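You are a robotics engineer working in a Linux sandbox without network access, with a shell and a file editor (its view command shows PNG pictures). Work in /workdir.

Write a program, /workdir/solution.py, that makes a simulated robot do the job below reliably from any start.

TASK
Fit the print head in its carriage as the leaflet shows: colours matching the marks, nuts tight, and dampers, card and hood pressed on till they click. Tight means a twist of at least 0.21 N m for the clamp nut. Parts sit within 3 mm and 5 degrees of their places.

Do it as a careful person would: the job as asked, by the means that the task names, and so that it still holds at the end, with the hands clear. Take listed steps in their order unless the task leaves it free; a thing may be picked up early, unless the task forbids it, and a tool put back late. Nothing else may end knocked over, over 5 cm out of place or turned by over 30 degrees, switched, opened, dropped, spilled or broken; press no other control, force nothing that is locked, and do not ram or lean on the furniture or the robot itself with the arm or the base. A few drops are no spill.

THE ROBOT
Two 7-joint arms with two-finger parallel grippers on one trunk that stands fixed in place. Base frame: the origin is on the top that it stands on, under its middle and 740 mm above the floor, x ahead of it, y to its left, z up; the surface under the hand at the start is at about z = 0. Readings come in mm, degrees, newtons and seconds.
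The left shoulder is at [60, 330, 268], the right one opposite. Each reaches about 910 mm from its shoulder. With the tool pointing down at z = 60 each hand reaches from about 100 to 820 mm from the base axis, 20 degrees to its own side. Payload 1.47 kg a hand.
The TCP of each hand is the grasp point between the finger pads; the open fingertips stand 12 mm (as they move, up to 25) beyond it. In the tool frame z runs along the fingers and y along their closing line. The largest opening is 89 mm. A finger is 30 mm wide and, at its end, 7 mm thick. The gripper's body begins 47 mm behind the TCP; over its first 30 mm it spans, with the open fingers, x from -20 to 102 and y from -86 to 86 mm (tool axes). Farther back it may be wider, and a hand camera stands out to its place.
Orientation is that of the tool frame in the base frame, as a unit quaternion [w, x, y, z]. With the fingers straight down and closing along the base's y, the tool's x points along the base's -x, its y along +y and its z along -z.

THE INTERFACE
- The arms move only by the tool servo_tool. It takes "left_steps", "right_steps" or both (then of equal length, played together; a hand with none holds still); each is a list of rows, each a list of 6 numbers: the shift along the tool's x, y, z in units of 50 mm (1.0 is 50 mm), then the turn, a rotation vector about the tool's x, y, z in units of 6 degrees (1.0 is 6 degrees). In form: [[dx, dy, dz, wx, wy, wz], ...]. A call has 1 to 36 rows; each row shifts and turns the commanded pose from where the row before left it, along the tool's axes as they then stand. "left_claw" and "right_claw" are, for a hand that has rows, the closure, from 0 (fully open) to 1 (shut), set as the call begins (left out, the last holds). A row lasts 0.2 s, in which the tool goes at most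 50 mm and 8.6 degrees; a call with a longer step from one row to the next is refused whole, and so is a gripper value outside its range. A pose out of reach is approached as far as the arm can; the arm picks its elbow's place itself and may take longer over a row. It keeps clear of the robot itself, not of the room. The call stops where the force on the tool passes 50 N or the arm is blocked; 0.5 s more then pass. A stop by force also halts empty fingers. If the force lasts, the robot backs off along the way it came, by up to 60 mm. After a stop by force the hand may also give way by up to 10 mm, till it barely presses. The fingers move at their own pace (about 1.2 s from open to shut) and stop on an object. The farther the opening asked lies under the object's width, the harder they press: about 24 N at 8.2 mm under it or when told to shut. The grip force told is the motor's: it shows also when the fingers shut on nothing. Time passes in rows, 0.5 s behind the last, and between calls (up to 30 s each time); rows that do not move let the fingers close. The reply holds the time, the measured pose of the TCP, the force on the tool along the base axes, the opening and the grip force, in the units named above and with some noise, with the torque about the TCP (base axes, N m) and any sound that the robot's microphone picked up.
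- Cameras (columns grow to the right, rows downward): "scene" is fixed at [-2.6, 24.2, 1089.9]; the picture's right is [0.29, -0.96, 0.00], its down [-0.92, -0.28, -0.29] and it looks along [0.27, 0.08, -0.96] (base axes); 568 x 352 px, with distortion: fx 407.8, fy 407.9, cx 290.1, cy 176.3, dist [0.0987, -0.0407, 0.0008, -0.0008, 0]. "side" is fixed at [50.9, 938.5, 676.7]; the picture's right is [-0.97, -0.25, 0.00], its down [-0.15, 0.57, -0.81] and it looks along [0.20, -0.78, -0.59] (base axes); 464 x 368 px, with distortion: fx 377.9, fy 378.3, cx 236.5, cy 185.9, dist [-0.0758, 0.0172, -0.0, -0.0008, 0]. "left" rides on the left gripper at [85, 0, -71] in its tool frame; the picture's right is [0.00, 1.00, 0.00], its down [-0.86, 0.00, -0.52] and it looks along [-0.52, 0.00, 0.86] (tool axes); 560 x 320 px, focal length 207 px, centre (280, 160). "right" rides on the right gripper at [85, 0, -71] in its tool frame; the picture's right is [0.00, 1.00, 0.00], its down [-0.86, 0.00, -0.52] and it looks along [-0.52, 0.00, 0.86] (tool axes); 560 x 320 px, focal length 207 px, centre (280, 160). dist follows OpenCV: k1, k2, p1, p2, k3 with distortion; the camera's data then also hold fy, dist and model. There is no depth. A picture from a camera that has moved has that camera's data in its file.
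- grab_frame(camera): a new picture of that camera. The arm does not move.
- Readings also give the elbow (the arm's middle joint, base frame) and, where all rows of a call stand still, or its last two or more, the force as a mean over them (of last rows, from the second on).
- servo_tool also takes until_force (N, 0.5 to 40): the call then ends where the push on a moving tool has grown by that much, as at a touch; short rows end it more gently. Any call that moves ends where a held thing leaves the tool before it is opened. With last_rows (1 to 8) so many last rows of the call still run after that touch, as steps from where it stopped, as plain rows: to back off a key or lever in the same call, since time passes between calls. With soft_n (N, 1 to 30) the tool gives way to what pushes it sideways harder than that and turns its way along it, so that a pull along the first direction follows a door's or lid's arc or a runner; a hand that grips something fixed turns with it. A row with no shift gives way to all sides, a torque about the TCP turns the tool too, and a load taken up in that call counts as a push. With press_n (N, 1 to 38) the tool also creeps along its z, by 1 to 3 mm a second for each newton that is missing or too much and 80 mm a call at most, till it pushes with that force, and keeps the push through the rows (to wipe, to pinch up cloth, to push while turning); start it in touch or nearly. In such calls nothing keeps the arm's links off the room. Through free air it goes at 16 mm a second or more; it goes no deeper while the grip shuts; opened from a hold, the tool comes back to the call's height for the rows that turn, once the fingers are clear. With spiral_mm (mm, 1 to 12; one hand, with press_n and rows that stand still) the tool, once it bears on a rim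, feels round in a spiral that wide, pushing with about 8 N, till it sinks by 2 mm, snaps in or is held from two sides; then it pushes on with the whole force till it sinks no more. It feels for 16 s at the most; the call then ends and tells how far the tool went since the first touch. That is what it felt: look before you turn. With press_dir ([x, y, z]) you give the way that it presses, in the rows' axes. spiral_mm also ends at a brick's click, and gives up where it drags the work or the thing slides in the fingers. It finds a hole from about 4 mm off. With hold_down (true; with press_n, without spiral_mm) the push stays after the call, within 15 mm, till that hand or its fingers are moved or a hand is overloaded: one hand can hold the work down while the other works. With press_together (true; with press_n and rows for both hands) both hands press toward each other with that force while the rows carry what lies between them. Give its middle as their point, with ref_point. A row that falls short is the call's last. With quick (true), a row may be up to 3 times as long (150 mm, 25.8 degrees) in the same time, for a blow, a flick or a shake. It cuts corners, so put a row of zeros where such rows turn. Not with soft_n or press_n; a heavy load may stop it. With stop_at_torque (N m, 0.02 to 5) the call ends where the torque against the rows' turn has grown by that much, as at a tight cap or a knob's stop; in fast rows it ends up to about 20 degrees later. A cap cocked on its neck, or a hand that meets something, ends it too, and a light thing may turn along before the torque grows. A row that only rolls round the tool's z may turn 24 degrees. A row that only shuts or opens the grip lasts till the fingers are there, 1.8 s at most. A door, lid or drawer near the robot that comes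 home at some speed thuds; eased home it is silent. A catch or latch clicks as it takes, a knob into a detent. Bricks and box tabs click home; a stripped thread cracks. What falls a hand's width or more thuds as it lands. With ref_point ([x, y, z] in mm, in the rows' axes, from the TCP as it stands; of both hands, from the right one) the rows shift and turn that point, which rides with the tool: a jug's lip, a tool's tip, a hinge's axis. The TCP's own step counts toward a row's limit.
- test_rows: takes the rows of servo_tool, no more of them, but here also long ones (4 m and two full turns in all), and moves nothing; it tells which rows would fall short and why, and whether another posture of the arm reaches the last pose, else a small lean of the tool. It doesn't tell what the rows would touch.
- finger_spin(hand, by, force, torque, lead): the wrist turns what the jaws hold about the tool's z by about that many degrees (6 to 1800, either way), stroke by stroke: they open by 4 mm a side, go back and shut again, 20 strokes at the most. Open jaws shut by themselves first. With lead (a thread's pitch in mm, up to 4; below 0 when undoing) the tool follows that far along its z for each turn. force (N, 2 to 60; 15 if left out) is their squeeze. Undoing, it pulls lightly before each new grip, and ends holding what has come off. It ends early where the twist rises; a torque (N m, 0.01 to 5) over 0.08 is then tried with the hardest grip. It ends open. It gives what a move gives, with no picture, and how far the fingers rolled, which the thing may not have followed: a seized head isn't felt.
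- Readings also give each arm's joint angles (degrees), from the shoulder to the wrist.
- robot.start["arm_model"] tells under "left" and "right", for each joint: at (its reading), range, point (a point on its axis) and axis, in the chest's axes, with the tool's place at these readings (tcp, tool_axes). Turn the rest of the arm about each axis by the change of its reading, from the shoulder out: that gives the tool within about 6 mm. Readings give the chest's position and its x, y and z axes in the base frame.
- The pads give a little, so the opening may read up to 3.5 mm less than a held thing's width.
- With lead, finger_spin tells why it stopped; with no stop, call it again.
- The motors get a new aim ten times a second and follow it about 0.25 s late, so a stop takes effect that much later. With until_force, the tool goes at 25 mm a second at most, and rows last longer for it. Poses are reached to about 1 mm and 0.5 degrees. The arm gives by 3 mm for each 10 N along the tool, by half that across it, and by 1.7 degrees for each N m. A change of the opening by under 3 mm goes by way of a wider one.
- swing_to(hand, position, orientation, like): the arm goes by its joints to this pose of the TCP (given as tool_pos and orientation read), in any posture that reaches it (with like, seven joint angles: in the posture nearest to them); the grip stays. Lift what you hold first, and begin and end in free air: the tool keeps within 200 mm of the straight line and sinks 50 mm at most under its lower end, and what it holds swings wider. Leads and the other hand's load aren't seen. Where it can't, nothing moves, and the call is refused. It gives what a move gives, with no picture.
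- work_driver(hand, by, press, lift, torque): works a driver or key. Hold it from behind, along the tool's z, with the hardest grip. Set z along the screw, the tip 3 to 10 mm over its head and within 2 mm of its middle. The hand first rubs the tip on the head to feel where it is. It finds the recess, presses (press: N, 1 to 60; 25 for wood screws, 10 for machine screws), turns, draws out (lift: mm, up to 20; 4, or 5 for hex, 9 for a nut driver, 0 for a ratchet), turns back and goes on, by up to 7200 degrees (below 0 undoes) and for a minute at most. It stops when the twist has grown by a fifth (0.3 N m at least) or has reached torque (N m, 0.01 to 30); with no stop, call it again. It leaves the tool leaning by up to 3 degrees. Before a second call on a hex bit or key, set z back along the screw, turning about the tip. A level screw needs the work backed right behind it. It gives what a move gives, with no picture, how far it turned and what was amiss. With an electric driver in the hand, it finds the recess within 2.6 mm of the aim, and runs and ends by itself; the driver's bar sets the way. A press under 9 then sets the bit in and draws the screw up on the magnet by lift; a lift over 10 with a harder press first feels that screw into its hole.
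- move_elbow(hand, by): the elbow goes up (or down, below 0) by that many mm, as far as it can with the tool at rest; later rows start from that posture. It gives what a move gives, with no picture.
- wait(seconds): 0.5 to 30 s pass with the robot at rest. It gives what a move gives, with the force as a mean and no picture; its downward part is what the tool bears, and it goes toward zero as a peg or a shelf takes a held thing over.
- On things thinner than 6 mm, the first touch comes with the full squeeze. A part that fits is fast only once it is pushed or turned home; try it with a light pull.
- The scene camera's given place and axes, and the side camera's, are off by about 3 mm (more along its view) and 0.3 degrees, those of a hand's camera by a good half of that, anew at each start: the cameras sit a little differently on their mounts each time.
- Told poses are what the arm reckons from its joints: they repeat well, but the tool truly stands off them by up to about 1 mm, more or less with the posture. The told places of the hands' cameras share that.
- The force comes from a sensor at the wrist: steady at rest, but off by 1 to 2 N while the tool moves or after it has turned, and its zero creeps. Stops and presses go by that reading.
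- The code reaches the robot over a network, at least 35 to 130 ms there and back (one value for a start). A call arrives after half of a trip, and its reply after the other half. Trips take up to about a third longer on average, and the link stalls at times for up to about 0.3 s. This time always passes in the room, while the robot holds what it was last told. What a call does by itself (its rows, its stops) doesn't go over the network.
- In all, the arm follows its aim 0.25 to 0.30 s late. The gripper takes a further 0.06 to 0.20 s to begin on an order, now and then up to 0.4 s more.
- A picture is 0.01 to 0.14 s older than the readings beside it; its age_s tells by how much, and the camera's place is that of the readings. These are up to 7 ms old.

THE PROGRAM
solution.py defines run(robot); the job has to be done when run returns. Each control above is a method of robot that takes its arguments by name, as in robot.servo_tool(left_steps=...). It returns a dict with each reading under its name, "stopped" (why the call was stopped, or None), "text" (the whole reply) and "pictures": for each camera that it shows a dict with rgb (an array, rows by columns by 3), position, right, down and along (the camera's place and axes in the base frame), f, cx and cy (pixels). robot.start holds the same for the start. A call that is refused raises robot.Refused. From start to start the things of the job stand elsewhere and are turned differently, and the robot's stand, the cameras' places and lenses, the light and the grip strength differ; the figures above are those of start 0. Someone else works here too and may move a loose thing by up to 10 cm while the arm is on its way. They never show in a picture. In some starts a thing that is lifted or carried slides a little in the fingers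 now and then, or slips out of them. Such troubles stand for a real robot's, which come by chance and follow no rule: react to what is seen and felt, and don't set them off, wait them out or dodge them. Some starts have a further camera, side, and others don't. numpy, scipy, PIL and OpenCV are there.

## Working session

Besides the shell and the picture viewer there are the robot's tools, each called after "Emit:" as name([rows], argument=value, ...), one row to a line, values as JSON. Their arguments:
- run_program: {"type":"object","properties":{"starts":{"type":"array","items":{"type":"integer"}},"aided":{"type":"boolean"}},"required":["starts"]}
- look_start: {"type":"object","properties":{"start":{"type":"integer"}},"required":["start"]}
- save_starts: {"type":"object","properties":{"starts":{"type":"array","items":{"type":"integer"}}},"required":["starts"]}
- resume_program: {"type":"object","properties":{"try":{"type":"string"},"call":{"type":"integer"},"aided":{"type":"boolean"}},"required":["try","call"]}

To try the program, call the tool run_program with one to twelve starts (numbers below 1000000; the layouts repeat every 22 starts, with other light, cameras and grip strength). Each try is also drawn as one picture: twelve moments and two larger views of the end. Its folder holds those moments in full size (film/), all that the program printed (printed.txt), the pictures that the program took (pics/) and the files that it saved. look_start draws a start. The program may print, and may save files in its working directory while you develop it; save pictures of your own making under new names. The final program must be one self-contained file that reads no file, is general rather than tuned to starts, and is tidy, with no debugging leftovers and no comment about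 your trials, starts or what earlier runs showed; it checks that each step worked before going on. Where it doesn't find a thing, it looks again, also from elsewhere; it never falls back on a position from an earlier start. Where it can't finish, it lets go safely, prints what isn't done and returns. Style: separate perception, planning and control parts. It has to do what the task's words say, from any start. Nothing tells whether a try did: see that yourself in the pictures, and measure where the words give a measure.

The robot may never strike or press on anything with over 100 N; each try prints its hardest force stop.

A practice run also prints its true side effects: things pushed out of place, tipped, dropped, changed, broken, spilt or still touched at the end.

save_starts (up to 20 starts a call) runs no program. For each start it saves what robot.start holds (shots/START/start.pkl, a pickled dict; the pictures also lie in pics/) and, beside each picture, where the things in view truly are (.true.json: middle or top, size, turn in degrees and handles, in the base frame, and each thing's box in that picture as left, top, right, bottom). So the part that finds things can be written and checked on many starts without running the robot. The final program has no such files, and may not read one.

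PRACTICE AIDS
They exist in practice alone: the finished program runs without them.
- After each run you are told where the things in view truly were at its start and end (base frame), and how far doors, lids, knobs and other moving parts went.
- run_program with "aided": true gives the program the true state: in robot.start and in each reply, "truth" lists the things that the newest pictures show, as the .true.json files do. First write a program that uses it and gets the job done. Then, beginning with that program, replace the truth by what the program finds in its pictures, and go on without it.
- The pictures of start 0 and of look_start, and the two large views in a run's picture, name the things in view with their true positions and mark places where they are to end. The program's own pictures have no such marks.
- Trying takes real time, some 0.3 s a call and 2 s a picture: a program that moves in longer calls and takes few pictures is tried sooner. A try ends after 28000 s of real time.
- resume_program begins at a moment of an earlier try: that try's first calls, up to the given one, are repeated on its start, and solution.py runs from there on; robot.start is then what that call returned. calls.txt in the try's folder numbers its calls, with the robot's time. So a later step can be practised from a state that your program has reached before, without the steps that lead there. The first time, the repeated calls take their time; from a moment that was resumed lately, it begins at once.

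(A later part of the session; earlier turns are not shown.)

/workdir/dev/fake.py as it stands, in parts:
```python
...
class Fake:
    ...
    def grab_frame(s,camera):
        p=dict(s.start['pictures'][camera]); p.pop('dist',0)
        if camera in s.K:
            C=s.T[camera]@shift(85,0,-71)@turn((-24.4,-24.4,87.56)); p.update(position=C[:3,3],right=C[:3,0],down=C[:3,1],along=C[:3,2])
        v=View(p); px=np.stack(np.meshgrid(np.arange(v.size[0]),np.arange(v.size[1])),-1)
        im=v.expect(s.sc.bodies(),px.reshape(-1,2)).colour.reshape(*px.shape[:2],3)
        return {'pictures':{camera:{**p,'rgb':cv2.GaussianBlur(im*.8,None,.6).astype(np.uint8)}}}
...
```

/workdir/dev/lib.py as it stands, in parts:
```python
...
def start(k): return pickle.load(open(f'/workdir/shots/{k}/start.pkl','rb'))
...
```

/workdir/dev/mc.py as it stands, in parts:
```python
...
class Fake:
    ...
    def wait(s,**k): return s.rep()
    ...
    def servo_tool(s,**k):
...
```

Emit:
resume_program(try="025_start43636", call=416, aided=true)

```text
start 43636: the program ran to its end; ended at 1018 s after 10 calls; force stops 0; side effects: ph white is still touched; picture: runs/026_start43636/film.png
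truly, at the start (base frame, mm): print head middle [195.0, 382.0, 17.0], turned -154.0 degrees; clamp frame middle [352.0, 478.0, 7.0], turned -84.0 degrees; clamp nut middle [504.0, -84.0, 10.0], turned 121.0 degrees; clamp nut middle [184.0, 218.0, 10.0], turned -91.0 degrees; black damper middle [152.0, 89.0, 20.0], turned -50.0 degrees; cyan damper middle [136.0, 164.0, 20.0], turned 143.0 degrees; magenta damper middle [162.0, -128.0, 20.0], turned 32.0 degrees; yellow damper middle [463.0, 94.0, 20.0], turned -18.0 degrees; white damper middle [483.0, 249.0, 20.0], turned 100.0 degrees; driver card middle [476.0, -163.0, 23.0], turned -47.0 degrees; damper hood middle [517.0, 518.0, 19.0], turned -140.0 degrees; print head leaflet middle [658.0, 101.0, 133.0], turned -92.0 degrees; peg board middle [365.0, -55.0, 8.0], turned -90.0 degrees
truly, at the end (base frame, mm): print head middle [340.0, 220.0, 33.0], turned -90.0 degrees; clamp frame middle [341.0, 220.0, 47.0], turned -90.0 degrees; clamp nut middle [340.0, 305.0, 58.0], turned 29.0 degrees; clamp nut middle [340.0, 135.0, 58.0], turned -112.0 degrees; black damper middle [340.0, 264.0, 60.0], turned -90.0 degrees; cyan damper middle [340.0, 242.0, 60.0], turned 90.0 degrees; magenta damper middle [340.0, 220.0, 60.0], turned -90.0 degrees; yellow damper middle [340.0, 198.0, 60.0], turned -90.0 degrees; white damper middle [340.0, 178.0, 69.0], turned 90.0 degrees; driver card middle [476.0, -163.0, 23.0], turned -47.0 degrees; damper hood middle [517.0, 518.0, 19.0], turned -140.0 degrees; peg board middle [365.0, -55.0, 8.0], turned -90.0 degrees; print head leaflet middle [658.0, 101.0, 133.0], turned -92.0 degrees
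05, 0.709, -0.008] [0.7, -2.9, -0.1] [-0.08, -0.02, -0.01] 30.0 ["left joints allow a turn about the tool's z of: [120.0, -280.0]", "stopped in row 2 (left hand): the force on the tool changed by as much as was asked; the commanded pose now lies on the row's line, as far along as the tool got"]
    {'name': 'print head', 'centre': [340.0, 220.0, 33.0], 'size': [132.0, 44.0, 33.0], 'yaw': -90.0, 'tilt': 0, 'foot_top_z': [16.0, 49.0]}
    {'name': 'yellow damper', 'centre': [340.0, 198.0, 60.0], 'size': [14.0, 30.0, 40.0], 'yaw': -90.0, 'tilt': 0, 'foot_top_z': [40.0, 80.0]}
    {'name': 'white damper', 'centre': [340.0, 177.0, 61.0], 'size': [14.0, 30.0, 40.0], 'yaw': 90.0, 'tilt': 0, 'foot_top_z': [40.0, 81.0]}
pull [340.3, 172.3, 79.6] [-0.009, -0.705, 0.709, -0.009] [0.0, -4.3, -0.7] [-0.16, 0.01, 0.0] 30.0 ["left joints allow a turn about the tool's z of: [120.0, -280.0]"]
pull [340.1, 172.2, 80.4] [-0.007, -0.705, 0.709, -0.009] [0.9, -3.4, -0.6] [-0.12, 0.01, -0.01] 30.0 ["left joints allow a turn about the tool's z of: [120.0, -280.0]"]
pull [339.9, 172.3, 81.6] [-0.007, -0.705, 0.709, -0.009] [0.7, -3.3, -0.9] [-0.11, -0.03, -0.01] 30.0 ["left joints allow a turn about the tool's z of: [120.0, -280.0]"]
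pull [340.3, 172.4, 82.3] [-0.009, -0.705, 0.709, -0.009] [-0.2, -4.7, -1.0] [-0.14, 0.0, 0.0] 30.0 ["left joints allow a turn about the tool's z of: [120.0, -280.0]"]
pull [340.2, 172.4, 83.4] [-0.007, -0.705, 0.709, -0.009] [0.5, -3.6, -0.8] [-0.1, -0.04, -0.01] 30.0 ["left joints allow a turn about the tool's z of: [120.0, -280.0]"]
pull [340.6, 172.4, 84.2] [-0.009, -0.705, 0.709, -0.009] [-0.1, -4.8, -0.8] [-0.17, 0.02, -0.01] 30.0 ["left joints allow a turn about the tool's z of: [120.0, -280.0]"]
pull [339.8, 172.7, 85.6] [-0.007, -0.705, 0.709, -0.007] [0.1, -2.3, 0.9] [-0.1, 0.01, -0.01] 30.0 ["left joints allow a turn about the tool's z of: [120.0, -280.0]"]
pull [340.3, 173.0, 86.6] [-0.007, -0.705, 0.709, -0.007] [0.2, -0.5, 0.2] [-0.05, 0.0, -0.01] 30.0 ["left joints allow a turn about the tool's z of: [120.0, -280.0]"]
    {'name': 'print head', 'centre': [340.0, 220.0, 33.0], 'size': [132.0, 44.0, 33.0], 'yaw': -90.0, 'tilt': 0, 'foot_top_z': [16.0, 49.0]}
    {'name': 'yellow damper', 'centre': [340.0, 198.0, 60.0], 'size': [14.0, 30.0, 40.0], 'yaw': -90.0, 'tilt': 0, 'foot_top_z': [40.0, 80.0]}
    {'name': 'white damper', 'centre': [340.0, 178.0, 69.0], 'size': [14.0, 30.0, 40.0], 'yaw': 90.0, 'tilt': 0, 'foot_top_z': [48.0, 89.0]}
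```

```bash
cd /workdir && cat > solution.py <<'E'
import numpy as np
def show(tag, r):
    ex=[l[:70] for l in r['text'].split('\n') if l and not l.startswith(('left','right','chest','clock'))]
    print(tag, r['left_tool_pos'], r['left_ft_force'], r['left_moment'], r['left_opening'], ex)
def truth(robot):
    r=robot.grab_frame(camera='left')
    for t in r.get('truth',[]):
        if 'white' in str(t): print('   ',t)
def run(robot):
    show('start',robot.start); truth(robot)
    for i in range(22):
        r=robot.servo_tool(left_steps=[[0,0,1/50,0,0,0],[0]*6,[0]*6,[0]*6]); show('push',r)
        if r['left_ft_force'][2]>14: break
    truth(robot)
E
python - <<'E'
import cv2,numpy as np
ims=[cv2.imread(f'/workdir/runs/025_start43636/pics/{n}_left.png') for n in (441,446,450,453,464,522)]
ims=[cv2.resize(i[100:320,170:390],None,fx=2,fy=2,interpolation=cv2.INTER_CUBIC) for i in ims]
cv2.imwrite('/workdir/dev/w43636.png',np.vstack([np.hstack(ims[:3]),np.hstack(ims[3:])]))
E
grep -n "def damper_shape" -B2 -A22 dev/final_025.py; grep -n "def head_shape" -A22 dev/final_025.py; grep -n "def slid" -B25 -A50 dev/final_025.py
```

```text
291-
292-
293:def damper_shape(ink):
294-    return Shape([block(13.5, 29.5, 0, 35, ink), rod(7.5, 35, 39.7, "brass"), block(13.9, 17, 14, 31, "label", axis=0)])
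295-
296-
297-# Every thing has its origin under its middle, on the surface that it stands on.
298-SHAPES = {
299-    "carriage": Shape([
300-        block(248, 128, 0, 3.5, "steel", y=15), block(208, 115, 3.5, 16, "dark", y=15.7),
301-        *ring((143.5, 55.3), (135.6, 47.8), 16, 25, "dark"),
302-        *[solid for side in (-1, 1) for solid in (
303-            rod(22, 16, 40, "dark", x=side * STUD_X), rod(6, 40, 55, "steel", x=side * STUD_X),
304-            rod(3.6, 16, 23, "brass", x=side * 14, y=58))],
305-        block(54.4, 18.4, 16, 16.1, "cream", y=58),
306-        *[block(16, 10, 16, 16.1, ink, x=INK_X[ink], y=-35) for ink in INKS[1:]]]),
307-    "head": Shape([
308-        block(132, 44, 0, 24, "grey"),
309-        *[block(13.5, 28, 24, 24.1, ink, x=INK_X[ink]) for ink in INKS],
310-        *[rod(4.4, 24, 33, "steel", x=INK_X[ink]) for ink in INKS],
311-        *[block(3, 28, 24, 28, "grey", x=x) for x in (-33, -11, 11, 33)]]),
312-    "frame": Shape([
313-        *ring((132, 56), (108, 36), 0, 7.5, "red"), *ring((113.5, 41.5), (108, 36), 7.5, 12.7, "red"),
314-        *[block(33, 28, 0, 7.5, "red", x=side * 82.5) for side in (-1, 1)],
315-        *[rod(7, -0.1, 7.6, "dark", x=side * STUD_X) for side in (-1, 1)]]),
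1178-                finding = self._find(each, self._evidence(views, each))
1179-                if finding and merit_of(finding) > (SURE - 0.1 if displacement(finding.body, body) < 250 else CERTAIN):
1180-                    self.scene.things[each] = finding.body
1181-        for each in self.scene.neighbours(name, 60):
1182-            body = self.scene.things[each]
1183-            if not self.examine(each, views) and likeness(self._evidence_round(views, each, body, 5), body) > -0.2:
1184-                self.scene.things[each] = body
1185-        found = self.examine(name, views)
1186-        self.find_missing(views)
1187-        return found
1188-
1189-    def follow(self, name, view):
1190-        """The thing as one close view shows it, or as known if that is unclear; None if it has gone."""
1191-        body, others = self.scene.things[name], self.scene.bodies(name)
1192-        finding = judged(self._evidence_round([view], name, body, 10), body, others, (2, 2, 0, 0, 0, 3))
1193-        if finding.likeness < 0.12 and merit_of(finding) < LIKELY:
1194-            return None
1195-        return finding.body if merit_of(finding) > LIKELY + 0.05 else body
1196-
1197-    def just_gripped(self, name, view, held, tool):
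1198-        """Where a part is between the fingers, before it is lifted."""
1199-        evidence, others = self._evidence_round([view], name, held, 20), self.scene.bodies(name)
1200-        finding = judged(evidence, held, others, (1, 0.3, 0.02, 0.02, 0.02, 0.2), (4, 2), tool)
1201-        return finding.body if merit_of(finding) > LIKELY else held
1202-
1203:    def slid(self, name, view, held, tool):
1204-        """Where a held part is now if it has slid along the pads, else None. The simpler account is preferred."""
1205-        def worth(finding):
1206-            return finding.support + 0.4 * finding.likeness
1207-
1208-        evidence, others = self._evidence_round([view], name, held, 35), self.scene.bodies(name)
1209-        steady = judged(evidence, held, others, (0.1, 0.1, 0, 0, 0, 0), (2,), tool)
1210-        sunk = max((judged(evidence, Body(held.shape, shift(z=-depth) @ held.pose), others, (0, 0.1, 2, 0, 0, 0),
1211-                           (3, 2), tool) for depth in range(0, 28, 4)), key=worth)
1212-        free = max((judged(evidence, start, others, (4, 0.1, 6, 0, 8, 0), (12, 8, 5, 3, 2), tool)
1213-                    for start in (held, sunk.body)), key=worth)
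1214-        moved = free if worth(free) > worth(sunk) + 0.05 else sunk
1215-        before, after = (view.project(apply(body.pose, body.shape.skin[0])) for body in (held, moved.body))
1216-        plain = np.linalg.norm(after - before, axis=1).mean() > 2 and worth(moved) > worth(steady) + 0.2
1217-        return moved.body if plain else None
1218-
1219-    def carriage_in(self, view, name, held):
1220-        """The carriage's pose as this view shows it, which shares the errors of the hand's own pose."""
1221-        others = [*self.scene.bodies(name, "carriage"), held]
1222-        body, support = refine([view], self.scene.things["carriage"], others, (2, 2, 0.1, 0, 0, 0.3), (4, 3, 2))
1223-        return body.pose if support > 0.25 else self.scene.carriage
1224-
1225-
1226-class Scene:
1227-    """What is known of the things on the bench."""
1228-
1229-    def __init__(self):
1230-        self.things, self.fitted, self.troublesome = {}, set(), set()
1231-        self.last_places, self.drops = {}, {}  # Where things were before they were lost; where they left the fingers.
1232-        self.bench = self.footing = None
1233-
1234-    def lose(self, name, place):
1235-        """Forgets a thing that was last known to be here."""
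1236-        del self.things[name]
1237-        self.last_places[name] = place
1238-
1239-    def bodies(self, *without):
1240-        return [body for name, body in self.things.items() if name not in without]
1241-
1242-    @property
1243-    def carriage(self):
1244-        return self.things["carriage"].pose
1245-
1246-    def seat(self, name):
1247-        return self.carriage @ SEATS[name].pose
1248-
1249-    @property
1250-    def wall(self):
1251-        """Everything behind the leaflet counts as wall."""
1252-        if "leaflet" not in self.things:
1253-            return Body(WALL, shift(z=-2000))
```

Emit:
resume_program(try="025_start43636", call=411, aided=true)

```text
start 43636: the program ran to its end; ended at 1020 s after 19 calls; force stops 0; side effects: ph white is still touched; picture: runs/027_start43636/film.png
truly, at the start (base frame, mm): print head middle [195.0, 382.0, 17.0], turned -154.0 degrees; clamp frame middle [352.0, 478.0, 7.0], turned -84.0 degrees; clamp nut middle [504.0, -84.0, 10.0], turned 121.0 degrees; clamp nut middle [184.0, 218.0, 10.0], turned -91.0 degrees; black damper middle [152.0, 89.0, 20.0], turned -50.0 degrees; cyan damper middle [136.0, 164.0, 20.0], turned 143.0 degrees; magenta damper middle [162.0, -128.0, 20.0], turned 32.0 degrees; yellow damper middle [463.0, 94.0, 20.0], turned -18.0 degrees; white damper middle [483.0, 249.0, 20.0], turned 100.0 degrees; driver card middle [476.0, -163.0, 23.0], turned -47.0 degrees; damper hood middle [517.0, 518.0, 19.0], turned -140.0 degrees; print head leaflet middle [658.0, 101.0, 133.0], turned -92.0 degrees; peg board middle [365.0, -55.0, 8.0], turned -90.0 degrees
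truly, at the end (base frame, mm): print head middle [340.0, 220.0, 32.0], turned -90.0 degrees; clamp frame middle [341.0, 220.0, 47.0], turned -90.0 degrees; clamp nut middle [340.0, 305.0, 58.0], turned 29.0 degrees; clamp nut middle [340.0, 135.0, 58.0], turned -112.0 degrees; black damper middle [340.0, 264.0, 60.0], turned -90.0 degrees; cyan damper middle [340.0, 242.0, 60.0], turned 90.0 degrees; magenta damper middle [340.0, 220.0, 60.0], turned -90.0 degrees; yellow damper middle [340.0, 198.0, 60.0], turned -90.0 degrees; white damper middle [341.0, 177.0, 60.0], turned 90.0 degrees; driver card middle [476.0, -163.0, 23.0], turned -47.0 degrees; damper hood middle [517.0, 518.0, 19.0], turned -140.0 degrees; peg board middle [365.0, -55.0, 8.0], turned -90.0 degrees; print head leaflet middle [658.0, 101.0, 133.0], turned -92.0 degrees
start [339.8, 173.3, 94.9] [0.2, 0.0, -0.2] [-0.01, 0.03, 0.0] 30.0 []
    {'name': 'white damper', 'centre': [340.0, 178.0, 71.0], 'size': [14.0, 30.0, 40.0], 'yaw': 90.0, 'tilt': 1, 'foot_top_z': [51.0, 91.0]}
push [339.7, 173.4, 94.1] [0.1, 0.2, -0.1] [-0.02, 0.02, 0.0] 30.0 []
push [339.8, 173.4, 93.0] [0.0, -0.1, -0.1] [0.01, 0.0, 0.0] 30.0 []
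push [339.8, 173.4, 92.0] [0.3, -0.6, 0.2] [0.0, 0.03, 0.0] 30.0 []
push [339.7, 173.1, 91.5] [0.2, -1.2, 0.8] [-0.07, -0.01, 0.0] 30.0 []
push [339.8, 172.7, 90.2] [0.7, -1.9, 0.4] [-0.08, -0.03, 0.0] 30.0 []
push [339.9, 172.9, 89.2] [0.4, -3.1, 0.4] [-0.15, -0.04, 0.0] 30.0 []
push [340.0, 172.9, 88.7] [0.9, -2.9, 0.7] [-0.14, -0.03, -0.01] 30.0 []
push [339.9, 172.7, 86.8] [0.6, -3.0, 0.3] [-0.16, -0.03, 0.0] 30.0 []
push [339.9, 172.7, 86.7] [0.8, -3.1, 0.1] [-0.16, -0.03, 0.0] 30.0 []
push [339.8, 172.8, 85.1] [0.3, -2.8, 1.1] [-0.15, -0.03, 0.01] 30.0 []
push [339.8, 172.8, 85.1] [0.4, -2.9, 1.1] [-0.13, -0.01, 0.0] 30.0 []
push [340.2, 172.2, 84.1] [0.3, -2.7, 2.0] [-0.03, 0.0, 0.0] 30.0 ['heard: snap']
push [340.3, 172.2, 84.1] [-0.5, -2.4, 4.5] [0.02, 0.03, 0.0] 30.0 []
push [340.3, 172.1, 84.1] [-1.4, -1.5, 7.1] [-0.01, 0.07, 0.0] 30.0 []
push [340.4, 172.1, 84.1] [-2.5, -0.9, 9.5] [0.0, 0.09, 0.02] 30.0 []
push [340.6, 172.0, 84.1] [-3.3, -0.6, 12.1] [0.05, 0.15, 0.03] 30.0 []
push [340.7, 172.0, 84.1] [-4.3, 0.0, 14.6] [0.08, 0.19, 0.04] 30.0 []
    {'name': 'white damper', 'centre': [341.0, 177.0, 60.0], 'size': [14.0, 30.0, 40.0], 'yaw': 90.0, 'tilt': 1, 'foot_top_z': [40.0, 80.0]}
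```

View /workdir/dev/w43636.png

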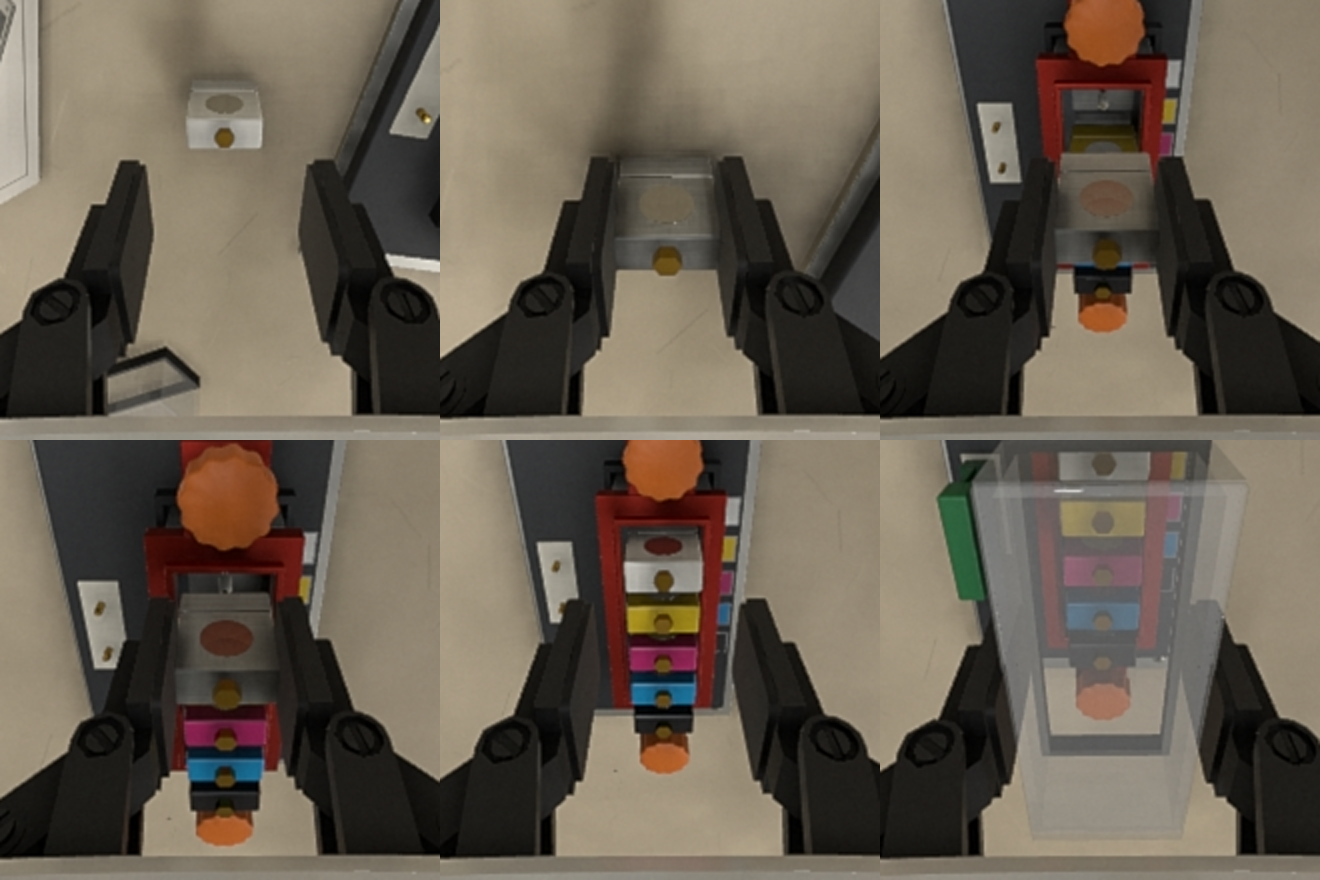

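```bash
cd /workdir && cat > solution.py <<'E'
import numpy as np
from scipy.spatial.transform import Rotation
def show(tag, r):
    ex=[l[:70] for l in r['text'].split('\n') if l and not l.startswith(('left','right','chest','clock'))]
    print(tag, r['left_tool_pos'], r['left_ft_force'], r['left_moment'], r['left_opening'], ex)
def truth(robot):
    r=robot.grab_frame(camera='left')
    for t in r.get('truth',[]):
        if 'white' in str(t): print('   ',t['centre'],t['tilt'],t['yaw'],t['foot_top_z'])
def run(robot):
    R=Rotation.from_quat(np.roll(robot.start['left_orientation'],-1)).as_matrix()
    def go(v): return robot.servo_tool(left_steps=[[*(R.T@v/50),0,0,0],[0]*6,[0]*6,[0]*6])
    show('start',robot.start); truth(robot)
    show('wait',robot.wait(seconds=0.5))
    for i in range(5):
        show('side',go(np.array([0,-0.6,0])))
    truth(robot)
    for i in range(6):
        show('up',go(np.array([0,0,1.])))
    for i in range(6):
        show('down',go(np.array([0,0,-1.])))
    truth(robot)
E
grep -h "click_home" -B5 runs/02[0-3]_*/trace.txt runs/01[0-9]_*/trace.txt 2>/dev/null | grep -c "until_force': 2.5"; grep -l "until_force': 2.5" runs/*/trace.txt; grep -h "until_force': 20" -B3 -A4 runs/*/trace.txt | cut -c1-220 | head -70
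```

```text
1
runs/020_start21/trace.txt
  #300 servo l {'until_force': 5.0} t806 p(341.0,241.5,83.0) F(-0.3,-0.3,1.1) op30.0  stopped in row 9 (left hand): TOUCH H=1.1 held(0.3,-0.0,41.9)(-0.0,0.0,-0.0)
 > finish 
  #301 servo l {'until_force': 12} t808 p(340.9,241.6,82.9) F(-0.8,0.3,1.8) op30.0  stopped in row 5 (left hand): TOUCH H=1.0 held(0.3,-0.0,41.9)(-0.0,0.0,-0.0)
  #302 servo l {'until_force': 20} t810 p(340.6,242.1,82.3) F(-0.9,0.9,1.3) op30.0  heard: snap, pop stopped in row 7 (left hand): TOUCH H=0.4 held(0.3,-0.0,41.9)(-0.0,0.0,-0.0)
  = click_home  True 
  #303 servo l {'left_claw': 0.53} t811 p(340.4,241.0,82.0) F(0.0,0.4,0.0) op42.0 
  #304 servo l {'until_force': 15.0} t814 p(340.8,241.1,141.6) F(0.4,-0.2,0.1) op42.0 
  #306 pic left
--
  #376 servo r {'until_force': 5.0} t884 p(398.3,219.2,72.8) F(0.6,0.7,-0.4) op12.1  stopped in row 7 (right hand): TOUCH H=4.3 held(-0.5,0.0,52.5)(0.0,0.0,0.0)
 > finish 
  #377 servo r {'until_force': 12} t886 p(398.0,219.2,70.7) F(-0.1,0.7,-1.3) op12.1  stopped in row 8 (right hand): TOUCH H=2.2 held(-0.5,0.0,52.5)(0.0,0.0,0.0)
  #378 servo r {'until_force': 20} t889 p(398.0,219.2,68.4) F(-0.5,-0.6,0.6) op12.1  heard: snap stopped in row 11 (right hand): TOUCH H=-0.1 held(-0.5,0.0,52.5)(0.0,0.0,0.0)
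  = click_home  True 
  #379 servo r {'right_claw': 0.73} t890 p(398.0,219.2,68.3) F(0.2,-0.2,-0.1) op24.0 
  #380 servo r {'until_force': 15.0} t894 p(398.0,218.7,128.0) F(-0.2,-0.2,-0.4) op24.0 
  #382 pic right
--
  #333 servo r {'until_force': 5.0} t835 p(409.0,-128.1,72.2) F(0.3,0.3,-1.8) op11.9  stopped in row 6 (right hand): TOUCH H=4.5 held(0.4,0.1,51.7)(0.0,0.1,0.0)
 > finish 
  #334 servo r {'until_force': 12} t837 p(409.1,-127.9,69.1) F(1.0,0.9,-5.1) op11.9  stopped in row 7 (right hand): TOUCH H=1.4 held(0.4,0.1,51.7)(0.0,0.1,0.0)
  #335 servo r {'until_force': 20} t839 p(409.6,-127.9,67.9) F(-0.9,-0.4,0.4) op11.9  heard: snap stopped in row 9 (right hand): TOUCH H=0.2 held(0.4,0.1,51.7)(0.0,0.1,0.0)
  = click_home  True 
  #336 servo r {'right_claw': 0.73} t841 p(409.1,-128.5,68.1) F(-0.3,-0.1,0.3) op23.8 
  #337 servo r {'until_force': 15.0} t844 p(409.7,-127.7,128.0) F(0.2,0.1,-0.1) op23.8 
  #339 pic right
--
  #272 servo l {'until_force': 5.0} t739 p(337.5,209.9,83.2) F(0.2,-0.2,0.3) op30.0  stopped in row 8 (left hand): TOUCH H=1.2 held(-4.9,-0.1,42.0)(-0.0,0.1,-0.0)
 > finish 
  #273 servo l {'until_force': 12} t740 p(337.5,209.8,82.0) F(-0.4,0.4,0.4) op30.0  stopped in row 5 (left hand): TOUCH H=0.0 held(-4.9,-0.1,42.0)(-0.0,0.1,-0.0)
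  #274 servo l {'until_force': 20} t742 p(337.7,209.8,82.0) F(-0.6,0.3,0.9) op30.0  heard: snap stopped in row 6 (left hand): TOUCH H=0.0 held(-4.9,-0.1,42.0)(-0.0,0.1,-0.0)
  = click_home  True 
  #275 servo l {'left_claw': 0.53} t744 p(337.7,209.8,82.0) F(0.4,0.0,0.0) op42.0 
  #276 servo l {'until_force': 15.0} t747 p(337.5,209.6,141.7) F(-0.4,0.4,0.0) op42.0 
  #278 pic left
--
  #336 servo r {'until_force': 5.0} t862 p(398.2,215.1,72.8) F(0.7,1.0,-1.6) op12.0  stopped in row 7 (right hand): TOUCH H=4.4 held(-4.8,0.1,52.4)(-0.0,0.2,0.0)
 > finish 
  #337 servo r {'until_force': 12} t864 p(398.1,215.1,70.0) F(0.1,0.7,-3.1) op12.0  stopped in row 8 (right hand): TOUCH H=1.6 held(-4.8,0.1,52.4)(-0.0,0.2,0.0)
  #338 servo r {'until_force': 20} t867 p(398.5,215.2,68.4) F(-0.9,-1.1,0.3) op12.0  heard: snap stopped in row 12 (right hand): TOUCH H=-0.0 held(-4.8,0.1,52.4)(-0.0,0.2,0.0)
  = click_home  True 
  #339 servo r {'right_claw': 0.73} t868 p(398.5,215.2,68.3) F(0.1,0.4,0.3) op23.9 
  #340 servo r {'until_force': 15.0} t872 p(398.5,215.2,128.5) F(-0.3,-0.2,0.2) op23.9 
  #342 pic right
--
  #444 servo l {'until_force': 5.0} t970 p(338.8,220.5,83.6) F(-0.4,1.0,-0.5) op48.8  stopped in row 6 (left hand): TOUCH H=2.6 held(1.1,0.0,33.0)(0.0,0.0,-0.2)
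 > finish 
  #445 servo l {'until_force': 12} t971 p(338.7,220.7,80.6) F(0.3,2.7,-0.2) op48.8  stopped in row 6 (left hand): TOUCH H=-0.4 held(1.1,0.0,33.0)(0.0,0.0,-0.2)
  #446 servo l {'until_force': 20} t973 p(338.9,221.1,80.6) F(1.1,4.1,0.5) op48.8  heard: snap stopped in row 6 (left hand): TOUCH H=-0.4 held(1.1,0.0,33.0)(0.0,0.0,-0.2)
  = click_home  True 
  #447 servo l {'left_claw': 0.31} t975 p(338.9,221.1,80.6) F(-0.1,0.0,-0.1) op60.9 
  #448 servo l {'until_force': 15.0} t978 p(338.6,220.6,140.6) F(-0.2,0.1,0.1) op60.9 
  #450 pic left
--
  #892 servo r {'until_force': 5.0} t1863 p(368.2,-168.5,85.1) F(-0.7,-0.3,0.5) op48.7  stopped in row 6 (right hand): TOUCH H=3.2 held(-0.5,-0.6,33.9)(-0.0,-0.0,-0.0)
 > finish 
  #893 servo r {'until_force': 12} t1865 p(367.8,-168.4,82.5) F(-2.0,-2.0,1.2) op48.7  stopped in row 6 (right hand): TOUCH H=0.6 held(-0.5,-0.6,33.9)(-0.0,-0.0,-0.0)
  #894 servo r {'until_force': 20} t1867 p(367.4,-168.6,81.7) F(-0.4,-0.2,0.1) op48.7  stopped in row 7 (right hand): TOUCH H=-0.2 held(-0.5,-0.6,33.9)(-0.0,-0.0,-0.0)
  #895 servo r {'until_force': 30} t1869 p(367.4,-168.6,81.6) F(-0.4,-0.6,0.1) op48.7  stopped in row 8 (right hand): TOUCH H=-0.3 held(-0.5,-0.6,33.9)(-0.0,-0.0,-0.0)
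  #896 servo r {'until_force': 2.5} t1870 p(367.4,-168.6,81.7) F(-0.4,0.1,0.0) op48.7  heard: snap stopped in row 2 (right hand): TOUCH H=-0.2 held(-0.5,-0.6,33.9)(-0.0,-0.0,-0.0)
  = click_home  True 
  #897 servo r {'right_claw': 0.31} t1871 p(368.6,-168.3,81.6) F(-0.2,0.0,-0.1) op60.8 
--
  #433 servo l {'until_force': 5.0} t970 p(398.4,220.1,72.4) F(0.9,-0.7,-1.5) op12.1  stopped in row 6 (left hand): TOUCH H=4.3 held(0.8,0.1,52.1)(-0.0,-0.1,0.0)
 > finish 
  #434 servo l {'until_force': 12} t972 p(398.4,220.4,69.3) F(0.7,-0.4,-4.4) op12.1  stopped in row 7 (left hand): TOUCH H=1.2 held(0.8,0.1,52.1)(-0.0,-0.1,0.0)
  #435 servo l {'until_force': 20} t975 p(398.6,220.3,67.9) F(-1.0,-0.1,0.6) op12.1  heard: snap stopped in row 10 (left hand): TOUCH H=-0.2 held(0.8,0.1,52.1)(-0.0,-0.1,0.0)
  = click_home  True 
  #436 servo l {'left_claw': 0.73} t976 p(397.9,221.2,67.9) F(-0.1,0.0,-0.1) op24.0 
  #437 servo l {'until_force': 15.0} t980 p(398.1,220.4,127.5) F(0.2,-0.1,0.0) op24.0 
```

Emit:
resume_program(try="025_start43636", call=413, aided=true)

```text
start 43636: the program ran to its end; ended at 1025 s after 21 calls; force stops 0; side effects: ph white is still touched; picture: runs/028_start43636/film.png
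truly, at the start (base frame, mm): print head middle [195.0, 382.0, 17.0], turned -154.0 degrees; clamp frame middle [352.0, 478.0, 7.0], turned -84.0 degrees; clamp nut middle [504.0, -84.0, 10.0], turned 121.0 degrees; clamp nut middle [184.0, 218.0, 10.0], turned -91.0 degrees; black damper middle [152.0, 89.0, 20.0], turned -50.0 degrees; cyan damper middle [136.0, 164.0, 20.0], turned 143.0 degrees; magenta damper middle [162.0, -128.0, 20.0], turned 32.0 degrees; yellow damper middle [463.0, 94.0, 20.0], turned -18.0 degrees; white damper middle [483.0, 249.0, 20.0], turned 100.0 degrees; driver card middle [476.0, -163.0, 23.0], turned -47.0 degrees; damper hood middle [517.0, 518.0, 19.0], turned -140.0 degrees; print head leaflet middle [658.0, 101.0, 133.0], turned -92.0 degrees; peg board middle [365.0, -55.0, 8.0], turned -90.0 degrees
truly, at the end (base frame, mm): print head middle [340.0, 220.0, 33.0], turned -90.0 degrees; clamp frame middle [341.0, 220.0, 47.0], turned -90.0 degrees; clamp nut middle [340.0, 305.0, 58.0], turned 29.0 degrees; clamp nut middle [340.0, 135.0, 58.0], turned -112.0 degrees; black damper middle [340.0, 264.0, 60.0], turned -90.0 degrees; cyan damper middle [340.0, 242.0, 60.0], turned 90.0 degrees; magenta damper middle [340.0, 220.0, 60.0], turned -90.0 degrees; yellow damper middle [340.0, 198.0, 60.0], turned -90.0 degrees; white damper middle [340.0, 176.0, 61.0], turned 90.0 degrees; driver card middle [476.0, -163.0, 23.0], turned -47.0 degrees; damper hood middle [517.0, 518.0, 19.0], turned -140.0 degrees; peg board middle [365.0, -55.0, 8.0], turned -90.0 degrees; print head leaflet middle [658.0, 101.0, 133.0], turned -92.0 degrees
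start [340.2, 172.4, 84.1] [0.4, -1.9, 0.1] [-0.08, 0.02, 0.0] 30.0 ['stopped in row 5 (left hand): the force on the tool changed by as much']
    [340.0, 177.0, 60.0] 1 90.0 [40.0, 80.0]
wait [340.1, 172.4, 84.1] [0.3, -1.8, 0.1] [-0.09, 0.01, 0.0] 30.0 []
side [340.1, 172.4, 84.1] [0.4, -1.8, 0.2] [-0.09, 0.03, 0.0] 30.0 []
side [340.1, 172.3, 84.0] [0.3, -0.7, 0.1] [-0.03, 0.01, 0.0] 30.0 []
side [340.5, 171.6, 84.2] [-0.2, 0.9, 0.1] [0.0, 0.0, 0.0] 30.0 []
side [339.7, 171.1, 84.1] [0.6, 0.5, -0.2] [-0.01, 0.02, 0.0] 30.0 []
side [340.1, 170.6, 84.1] [-0.2, 1.5, 0.3] [0.06, 0.03, 0.01] 30.0 []
    [340.0, 175.0, 60.0] 1 90.0 [40.0, 80.0]
up [340.1, 170.8, 85.3] [0.3, 0.7, 0.4] [0.02, 0.02, 0.0] 30.0 []
up [340.3, 170.9, 86.1] [0.0, 0.2, -0.4] [0.01, 0.0, 0.0] 30.0 []
up [340.2, 170.6, 87.0] [0.0, 0.2, -0.2] [-0.01, -0.01, 0.0] 30.0 []
up [340.3, 170.9, 88.1] [0.0, 0.3, -0.2] [-0.03, 0.0, 0.0] 30.0 []
up [340.1, 170.8, 88.9] [0.1, 0.2, -0.2] [-0.01, 0.01, -0.01] 30.0 []
up [340.3, 170.7, 90.0] [0.3, 0.4, -0.4] [-0.05, 0.04, 0.0] 30.0 []
down [339.9, 170.7, 88.7] [0.0, 0.1, -0.2] [-0.02, 0.0, 0.0] 30.0 []
down [339.9, 170.7, 87.7] [0.2, 0.1, -0.6] [-0.02, 0.03, 0.0] 30.0 []
down [340.1, 170.8, 86.7] [0.3, 0.2, -0.4] [-0.03, 0.05, 0.0] 30.0 []
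down [340.2, 170.8, 86.8] [0.3, 0.0, -0.3] [-0.01, 0.04, 0.0] 30.0 []
down [340.1, 170.8, 85.7] [0.2, 0.3, -0.3] [-0.04, 0.03, 0.01] 30.0 []
down [340.3, 170.8, 85.2] [0.3, 0.3, 1.5] [-0.02, 0.0, 0.0] 30.0 []
    [340.0, 176.0, 61.0] 1 90.0 [41.0, 81.0]
```

```bash
cd /workdir && cat > dev/probe_base.py <<'E'
import numpy as np
from scipy.spatial.transform import Rotation
def show(tag, r):
    ex=[l[:40] for l in r['text'].split('\n') if l and not l.startswith(('left','right','chest','clock'))]
    print(tag, r['left_tool_pos'], r['left_ft_force'], r['left_opening'], ex); return r
def truth(robot):
    r=robot.grab_frame(camera='left')
    for t in r.get('truth',[]):
        if 'white' in str(t): print('   ',t['centre'],t['tilt'],t['yaw'],t['foot_top_z'])
def run(robot):
    R=Rotation.from_quat(np.roll(robot.start['left_orientation'],-1)).as_matrix()
    def go(*v): return show(f'go{v}',robot.servo_tool(left_steps=[[*(R.T@np.array(v)/50),0,0,0],[0]*6,[0]*6,[0]*6]))
    def press(f): return show(f'press{f}',robot.servo_tool(left_steps=[[0,0,1.5/50,0,0,0]]*int(np.ceil(.8*f/1.5)),until_force=f))
    def dwell(f,**k): return show(f'dwell{f}',robot.servo_tool(left_steps=[[0]*6]*10,press_n=f,**k))
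    script(robot,go,press,dwell)
E
cat dev/probe_base.py > solution.py; cat >> solution.py <<'E'
def script(robot,go,press,dwell):
    for step in (lambda:press(12),lambda:press(12),lambda:go(0,0,-4),lambda:go(0,0,4),lambda:go(0,-1.2,0),lambda:press(12),lambda:go(0,0,3),lambda:go(0,0,-2),lambda:press(12)):
        if step().get('heard'): break
    truth(robot)
    for i in range(8):
        if go(0,0,1).get('heard'): break
    truth(robot)
E
```

```text
(no output)
```

Emit:
resume_program(try="025_start43636", call=413, aided=true)

```text
start 43636: the program ran to its end; ended at 1012 s after 10 calls; force stops 0; side effects: ph white is still touched; picture: runs/029_start43636/film.png
truly, at the start (base frame, mm): print head middle [195.0, 382.0, 17.0], turned -154.0 degrees; clamp frame middle [352.0, 478.0, 7.0], turned -84.0 degrees; clamp nut middle [504.0, -84.0, 10.0], turned 121.0 degrees; clamp nut middle [184.0, 218.0, 10.0], turned -91.0 degrees; black damper middle [152.0, 89.0, 20.0], turned -50.0 degrees; cyan damper middle [136.0, 164.0, 20.0], turned 143.0 degrees; magenta damper middle [162.0, -128.0, 20.0], turned 32.0 degrees; yellow damper middle [463.0, 94.0, 20.0], turned -18.0 degrees; white damper middle [483.0, 249.0, 20.0], turned 100.0 degrees; driver card middle [476.0, -163.0, 23.0], turned -47.0 degrees; damper hood middle [517.0, 518.0, 19.0], turned -140.0 degrees; print head leaflet middle [658.0, 101.0, 133.0], turned -92.0 degrees; peg board middle [365.0, -55.0, 8.0], turned -90.0 degrees
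truly, at the end (base frame, mm): print head middle [340.0, 221.0, 33.0], turned -90.0 degrees; clamp frame middle [341.0, 220.0, 47.0], turned -90.0 degrees; clamp nut middle [340.0, 305.0, 58.0], turned 29.0 degrees; clamp nut middle [340.0, 135.0, 58.0], turned -112.0 degrees; black damper middle [340.0, 265.0, 60.0], turned -90.0 degrees; cyan damper middle [340.0, 243.0, 60.0], turned 90.0 degrees; magenta damper middle [340.0, 221.0, 60.0], turned -90.0 degrees; yellow damper middle [340.0, 199.0, 60.0], turned -90.0 degrees; white damper middle [340.0, 177.0, 61.0], turned 90.0 degrees; driver card middle [476.0, -163.0, 23.0], turned -47.0 degrees; damper hood middle [517.0, 518.0, 19.0], turned -140.0 degrees; peg board middle [365.0, -55.0, 8.0], turned -90.0 degrees; print head leaflet middle [658.0, 101.0, 133.0], turned -92.0 degrees
press12 [340.1, 172.4, 84.0] [0.1, -2.0, 0.2] 30.0 ['stopped in row 5 (left hand): the force ']
press12 [340.3, 172.4, 84.0] [0.0, -2.0, 0.3] 30.0 ['stopped in row 5 (left hand): the force ']
go(0, 0, -4) [340.3, 171.9, 84.2] [-2.7, -2.4, 8.9] 30.0 ['heard: snap']
    [340.0, 177.0, 60.0] 1 90.0 [40.0, 80.0]
go(0, 0, 1) [340.4, 171.9, 84.2] [-2.1, -1.7, 7.1] 30.0 []
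go(0, 0, 1) [340.4, 171.9, 84.2] [-1.1, -2.3, 4.6] 30.0 []
go(0, 0, 1) [340.3, 172.0, 84.2] [-0.1, -2.6, 2.0] 30.0 []
go(0, 0, 1) [340.2, 172.0, 84.3] [0.8, -3.2, -0.4] 30.0 []
go(0, 0, 1) [340.2, 172.5, 85.2] [0.3, -3.2, 0.7] 30.0 ['heard: pop']
    [340.0, 177.0, 61.0] 1 90.0 [41.0, 81.0]
```

```bash
cd /workdir && cat dev/probe_base.py > solution.py; cat >> solution.py <<'E'
def script(robot,go,press,dwell):
    for step in (lambda:dwell(12),lambda:dwell(12,soft_n=1),lambda:dwell(20,soft_n=1)):
        if step().get('heard'): break
    truth(robot)
    show('wait',robot.wait(seconds=1))
    show('open',robot.servo_tool(left_steps=[[0]*6],left_claw=.53))
    truth(robot)
E
```

```text
(no output)
```

Emit:
resume_program(try="025_start43636", call=413, aided=true)

```text
start 43636: the program ran to its end; ended at 1006 s after 5 calls; force stops 0; side effects: none; picture: runs/030_start43636/film.png
truly, at the start (base frame, mm): print head middle [195.0, 382.0, 17.0], turned -154.0 degrees; clamp frame middle [352.0, 478.0, 7.0], turned -84.0 degrees; clamp nut middle [504.0, -84.0, 10.0], turned 121.0 degrees; clamp nut middle [184.0, 218.0, 10.0], turned -91.0 degrees; black damper middle [152.0, 89.0, 20.0], turned -50.0 degrees; cyan damper middle [136.0, 164.0, 20.0], turned 143.0 degrees; magenta damper middle [162.0, -128.0, 20.0], turned 32.0 degrees; yellow damper middle [463.0, 94.0, 20.0], turned -18.0 degrees; white damper middle [483.0, 249.0, 20.0], turned 100.0 degrees; driver card middle [476.0, -163.0, 23.0], turned -47.0 degrees; damper hood middle [517.0, 518.0, 19.0], turned -140.0 degrees; print head leaflet middle [658.0, 101.0, 133.0], turned -92.0 degrees; peg board middle [365.0, -55.0, 8.0], turned -90.0 degrees
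truly, at the end (base frame, mm): print head middle [340.0, 220.0, 33.0], turned -90.0 degrees; clamp frame middle [341.0, 220.0, 47.0], turned -90.0 degrees; clamp nut middle [340.0, 305.0, 58.0], turned 29.0 degrees; clamp nut middle [340.0, 135.0, 58.0], turned -112.0 degrees; black damper middle [340.0, 264.0, 60.0], turned -90.0 degrees; cyan damper middle [340.0, 242.0, 60.0], turned 90.0 degrees; magenta damper middle [340.0, 220.0, 60.0], turned -90.0 degrees; yellow damper middle [340.0, 198.0, 60.0], turned -90.0 degrees; white damper middle [340.0, 176.0, 60.0], turned 90.0 degrees; driver card middle [476.0, -163.0, 23.0], turned -47.0 degrees; damper hood middle [517.0, 518.0, 19.0], turned -140.0 degrees; peg board middle [365.0, -55.0, 8.0], turned -90.0 degrees; print head leaflet middle [658.0, 101.0, 133.0], turned -92.0 degrees
dwell12 [340.7, 172.0, 84.1] [-3.9, -0.4, 12.1] 30.0 ['heard: snap']
    [341.0, 177.0, 60.0] 1 90.0 [40.0, 80.0]
wait [340.7, 172.0, 84.1] [-3.9, -0.4, 12.1] 30.0 []
open [340.5, 172.0, 84.0] [0.2, 0.1, 0.0] 41.9 []
    [340.0, 176.0, 60.0] 0 90.0 [40.0, 80.0]
```

Emit:
resume_program(try="025_start43636", call=416, aided=true)

```text
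start 43636: the program ran to its end; ended at 1012 s after 5 calls; force stops 0; side effects: none; picture: runs/031_start43636/film.png
truly, at the start (base frame, mm): print head middle [195.0, 382.0, 17.0], turned -154.0 degrees; clamp frame middle [352.0, 478.0, 7.0], turned -84.0 degrees; clamp nut middle [504.0, -84.0, 10.0], turned 121.0 degrees; clamp nut middle [184.0, 218.0, 10.0], turned -91.0 degrees; black damper middle [152.0, 89.0, 20.0], turned -50.0 degrees; cyan damper middle [136.0, 164.0, 20.0], turned 143.0 degrees; magenta damper middle [162.0, -128.0, 20.0], turned 32.0 degrees; yellow damper middle [463.0, 94.0, 20.0], turned -18.0 degrees; white damper middle [483.0, 249.0, 20.0], turned 100.0 degrees; driver card middle [476.0, -163.0, 23.0], turned -47.0 degrees; damper hood middle [517.0, 518.0, 19.0], turned -140.0 degrees; print head leaflet middle [658.0, 101.0, 133.0], turned -92.0 degrees; peg board middle [365.0, -55.0, 8.0], turned -90.0 degrees
truly, at the end (base frame, mm): print head middle [340.0, 220.0, 33.0], turned -90.0 degrees; clamp frame middle [341.0, 220.0, 47.0], turned -90.0 degrees; clamp nut middle [340.0, 305.0, 58.0], turned 29.0 degrees; clamp nut middle [340.0, 135.0, 58.0], turned -112.0 degrees; black damper middle [340.0, 264.0, 60.0], turned -90.0 degrees; cyan damper middle [340.0, 242.0, 60.0], turned 90.0 degrees; magenta damper middle [340.0, 220.0, 60.0], turned -90.0 degrees; yellow damper middle [340.0, 198.0, 60.0], turned -90.0 degrees; white damper middle [340.0, 176.0, 60.0], turned 90.0 degrees; driver card middle [476.0, -163.0, 23.0], turned -47.0 degrees; damper hood middle [517.0, 518.0, 19.0], turned -140.0 degrees; peg board middle [365.0, -55.0, 8.0], turned -90.0 degrees; print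 head leaflet middle [658.0, 101.0, 133.0], turned -92.0 degrees
dwell12 [340.7, 171.5, 78.1] [-3.1, -2.8, 11.4] 30.0 ['heard: snap']
    [341.0, 177.0, 60.0] 0 90.0 [40.0, 80.0]
wait [340.7, 171.5, 78.1] [-3.1, -2.8, 11.2] 30.0 []
open [340.7, 171.5, 78.0] [0.2, -0.1, -0.1] 41.9 []
    [340.0, 176.0, 60.0] 0 90.0 [40.0, 80.0]
```

```bash
cd /workdir && cp dev/final_025.py solution.py && ls src && cat dev/ed.py dev/mk.sh && grep -n "def open_catches" -A8 src/*.py && grep -n "GIVE\|CLICK_FORCES\|\.pops\|\.clicks\|pops_before\|clicks_before\|_still_row\|^TOUCH\|BUMP =" src/*.py dev/trace.py; grep -h -o "heard: [a-z, ]*" runs/*/trace.txt | sed 's/ stopped.*//; s/ *$//' | sort | uniq -c | sort -rn | head -20
```

```text
00_head.py
10_shape.py
12_things.py
14_robot.py
20_view.py
22_search.py
24_examine.py
26_scene.py
30_space.py
32_plan.py
40_control.py
42_hand.py
50_job.py
def sub(f,a,b):
    p='/workdir/src/'+[x for x in __import__('os').listdir('/workdir/src') if x.startswith(f)][0] if f[0].isdigit() else f
    s=open(p).read(); assert s.count(a)==1,(f,s.count(a),a[:60]); open(p,'w').write(s.replace(a,b))
def span(f,a,z,b):
    """replace from the start of a up to (not including) z; z None = end"""
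    p='/workdir/src/'+[x for x in __import__('os').listdir('/workdir/src') if x.startswith(f)][0] if f[0].isdigit() else f
    s=open(p).read(); assert s.count(a)==1,(f,s.count(a),a[:60]); i=s.index(a); j=len(s) if z is None else s.index(z,i+1); open(p,'w').write(s[:i]+b+s[j:])
cd /workdir; cat src/*.py > /tmp/final.py; cat /tmp/final.py "$@" > solution.py; python3 -m py_compile solution.py && wc -l solution.py
src/26_scene.py:37:    def open_catches(self):
src/26_scene.py-38-        """The fitted parts that are held by a catch and can be got at."""
src/26_scene.py-39-        return self.fitted & ({"card", "hood"} if "hood" in self.fitted else {"card", *INKS})
src/26_scene.py-40-
src/26_scene.py-41-    def neighbours(self, name, reach):
src/26_scene.py-42-        """The loose parts within this gap of a thing, the nearest first."""
src/26_scene.py-43-        around = Boxes([self.things[name]])
src/26_scene.py-44-        gaps = {each: around.gap(Boxes([self.things[each]]), reach) for each in self.loose() if each != name}
src/26_scene.py-45-        return sorted((each for each in gaps if gaps[each] < reach), key=gaps.get)
src/40_control.py:7:TOUCH, BUMP = 5.0, 15.0  # The forces that end a move toward a thing, and away from it.
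src/40_control.py:20:        self.clicks = self.pops = 0
src/40_control.py:29:        self.clicks += "click" in heard or "snap" in heard
src/40_control.py:30:        self.pops += "pop" in heard
src/40_control.py:78:    def _still_row(self):
src/40_control.py:99:        self.rig.call("servo_tool", **self._still_row(), press_n=8, spiral_mm=radius, press_dir=down.tolist())
src/40_control.py:104:        self.rig.call("servo_tool", **self._still_row(), **{f"{self.name}_claw": closure})
src/42_hand.py:4:CLICK_FORCES = (12, 20, 30)
src/42_hand.py:5:GIVE = 0.8  # The arm gives by less than so many mm for each newton.
src/42_hand.py:22:        arm.glide(shift(z=-GIVE * CLICK_FORCES[0]) @ arm.aim, CLICK_FORCES[0], 1.5)
src/42_hand.py:34:        self.held, self.clicks_before, self.pops_before = None, self.arm.rig.clicks, self.arm.rig.pops
src/42_hand.py:65:        return self.arm.rig.clicks > self.clicks_before
src/42_hand.py:173:            if self.name == "hood" and self.arm.rig.pops > self.pops_before:
src/42_hand.py:189:        for force in CLICK_FORCES:
src/42_hand.py:191:                self.move(shift(z=-self.height - GIVE * force) @ self.arm.aim, force, 1.5)
src/50_job.py:106:            name, pops = self.undone()[0], self.rig.pops
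src/50_job.py:116:            if self.rig.pops > pops:
    515 heard: snap
     14 heard: pop
      9 heard: thud
      9 heard: snap, pop
      2 heard: thud, thud
      2 heard: pop, snap
      1 heard: thud, thud, thud, thud
```

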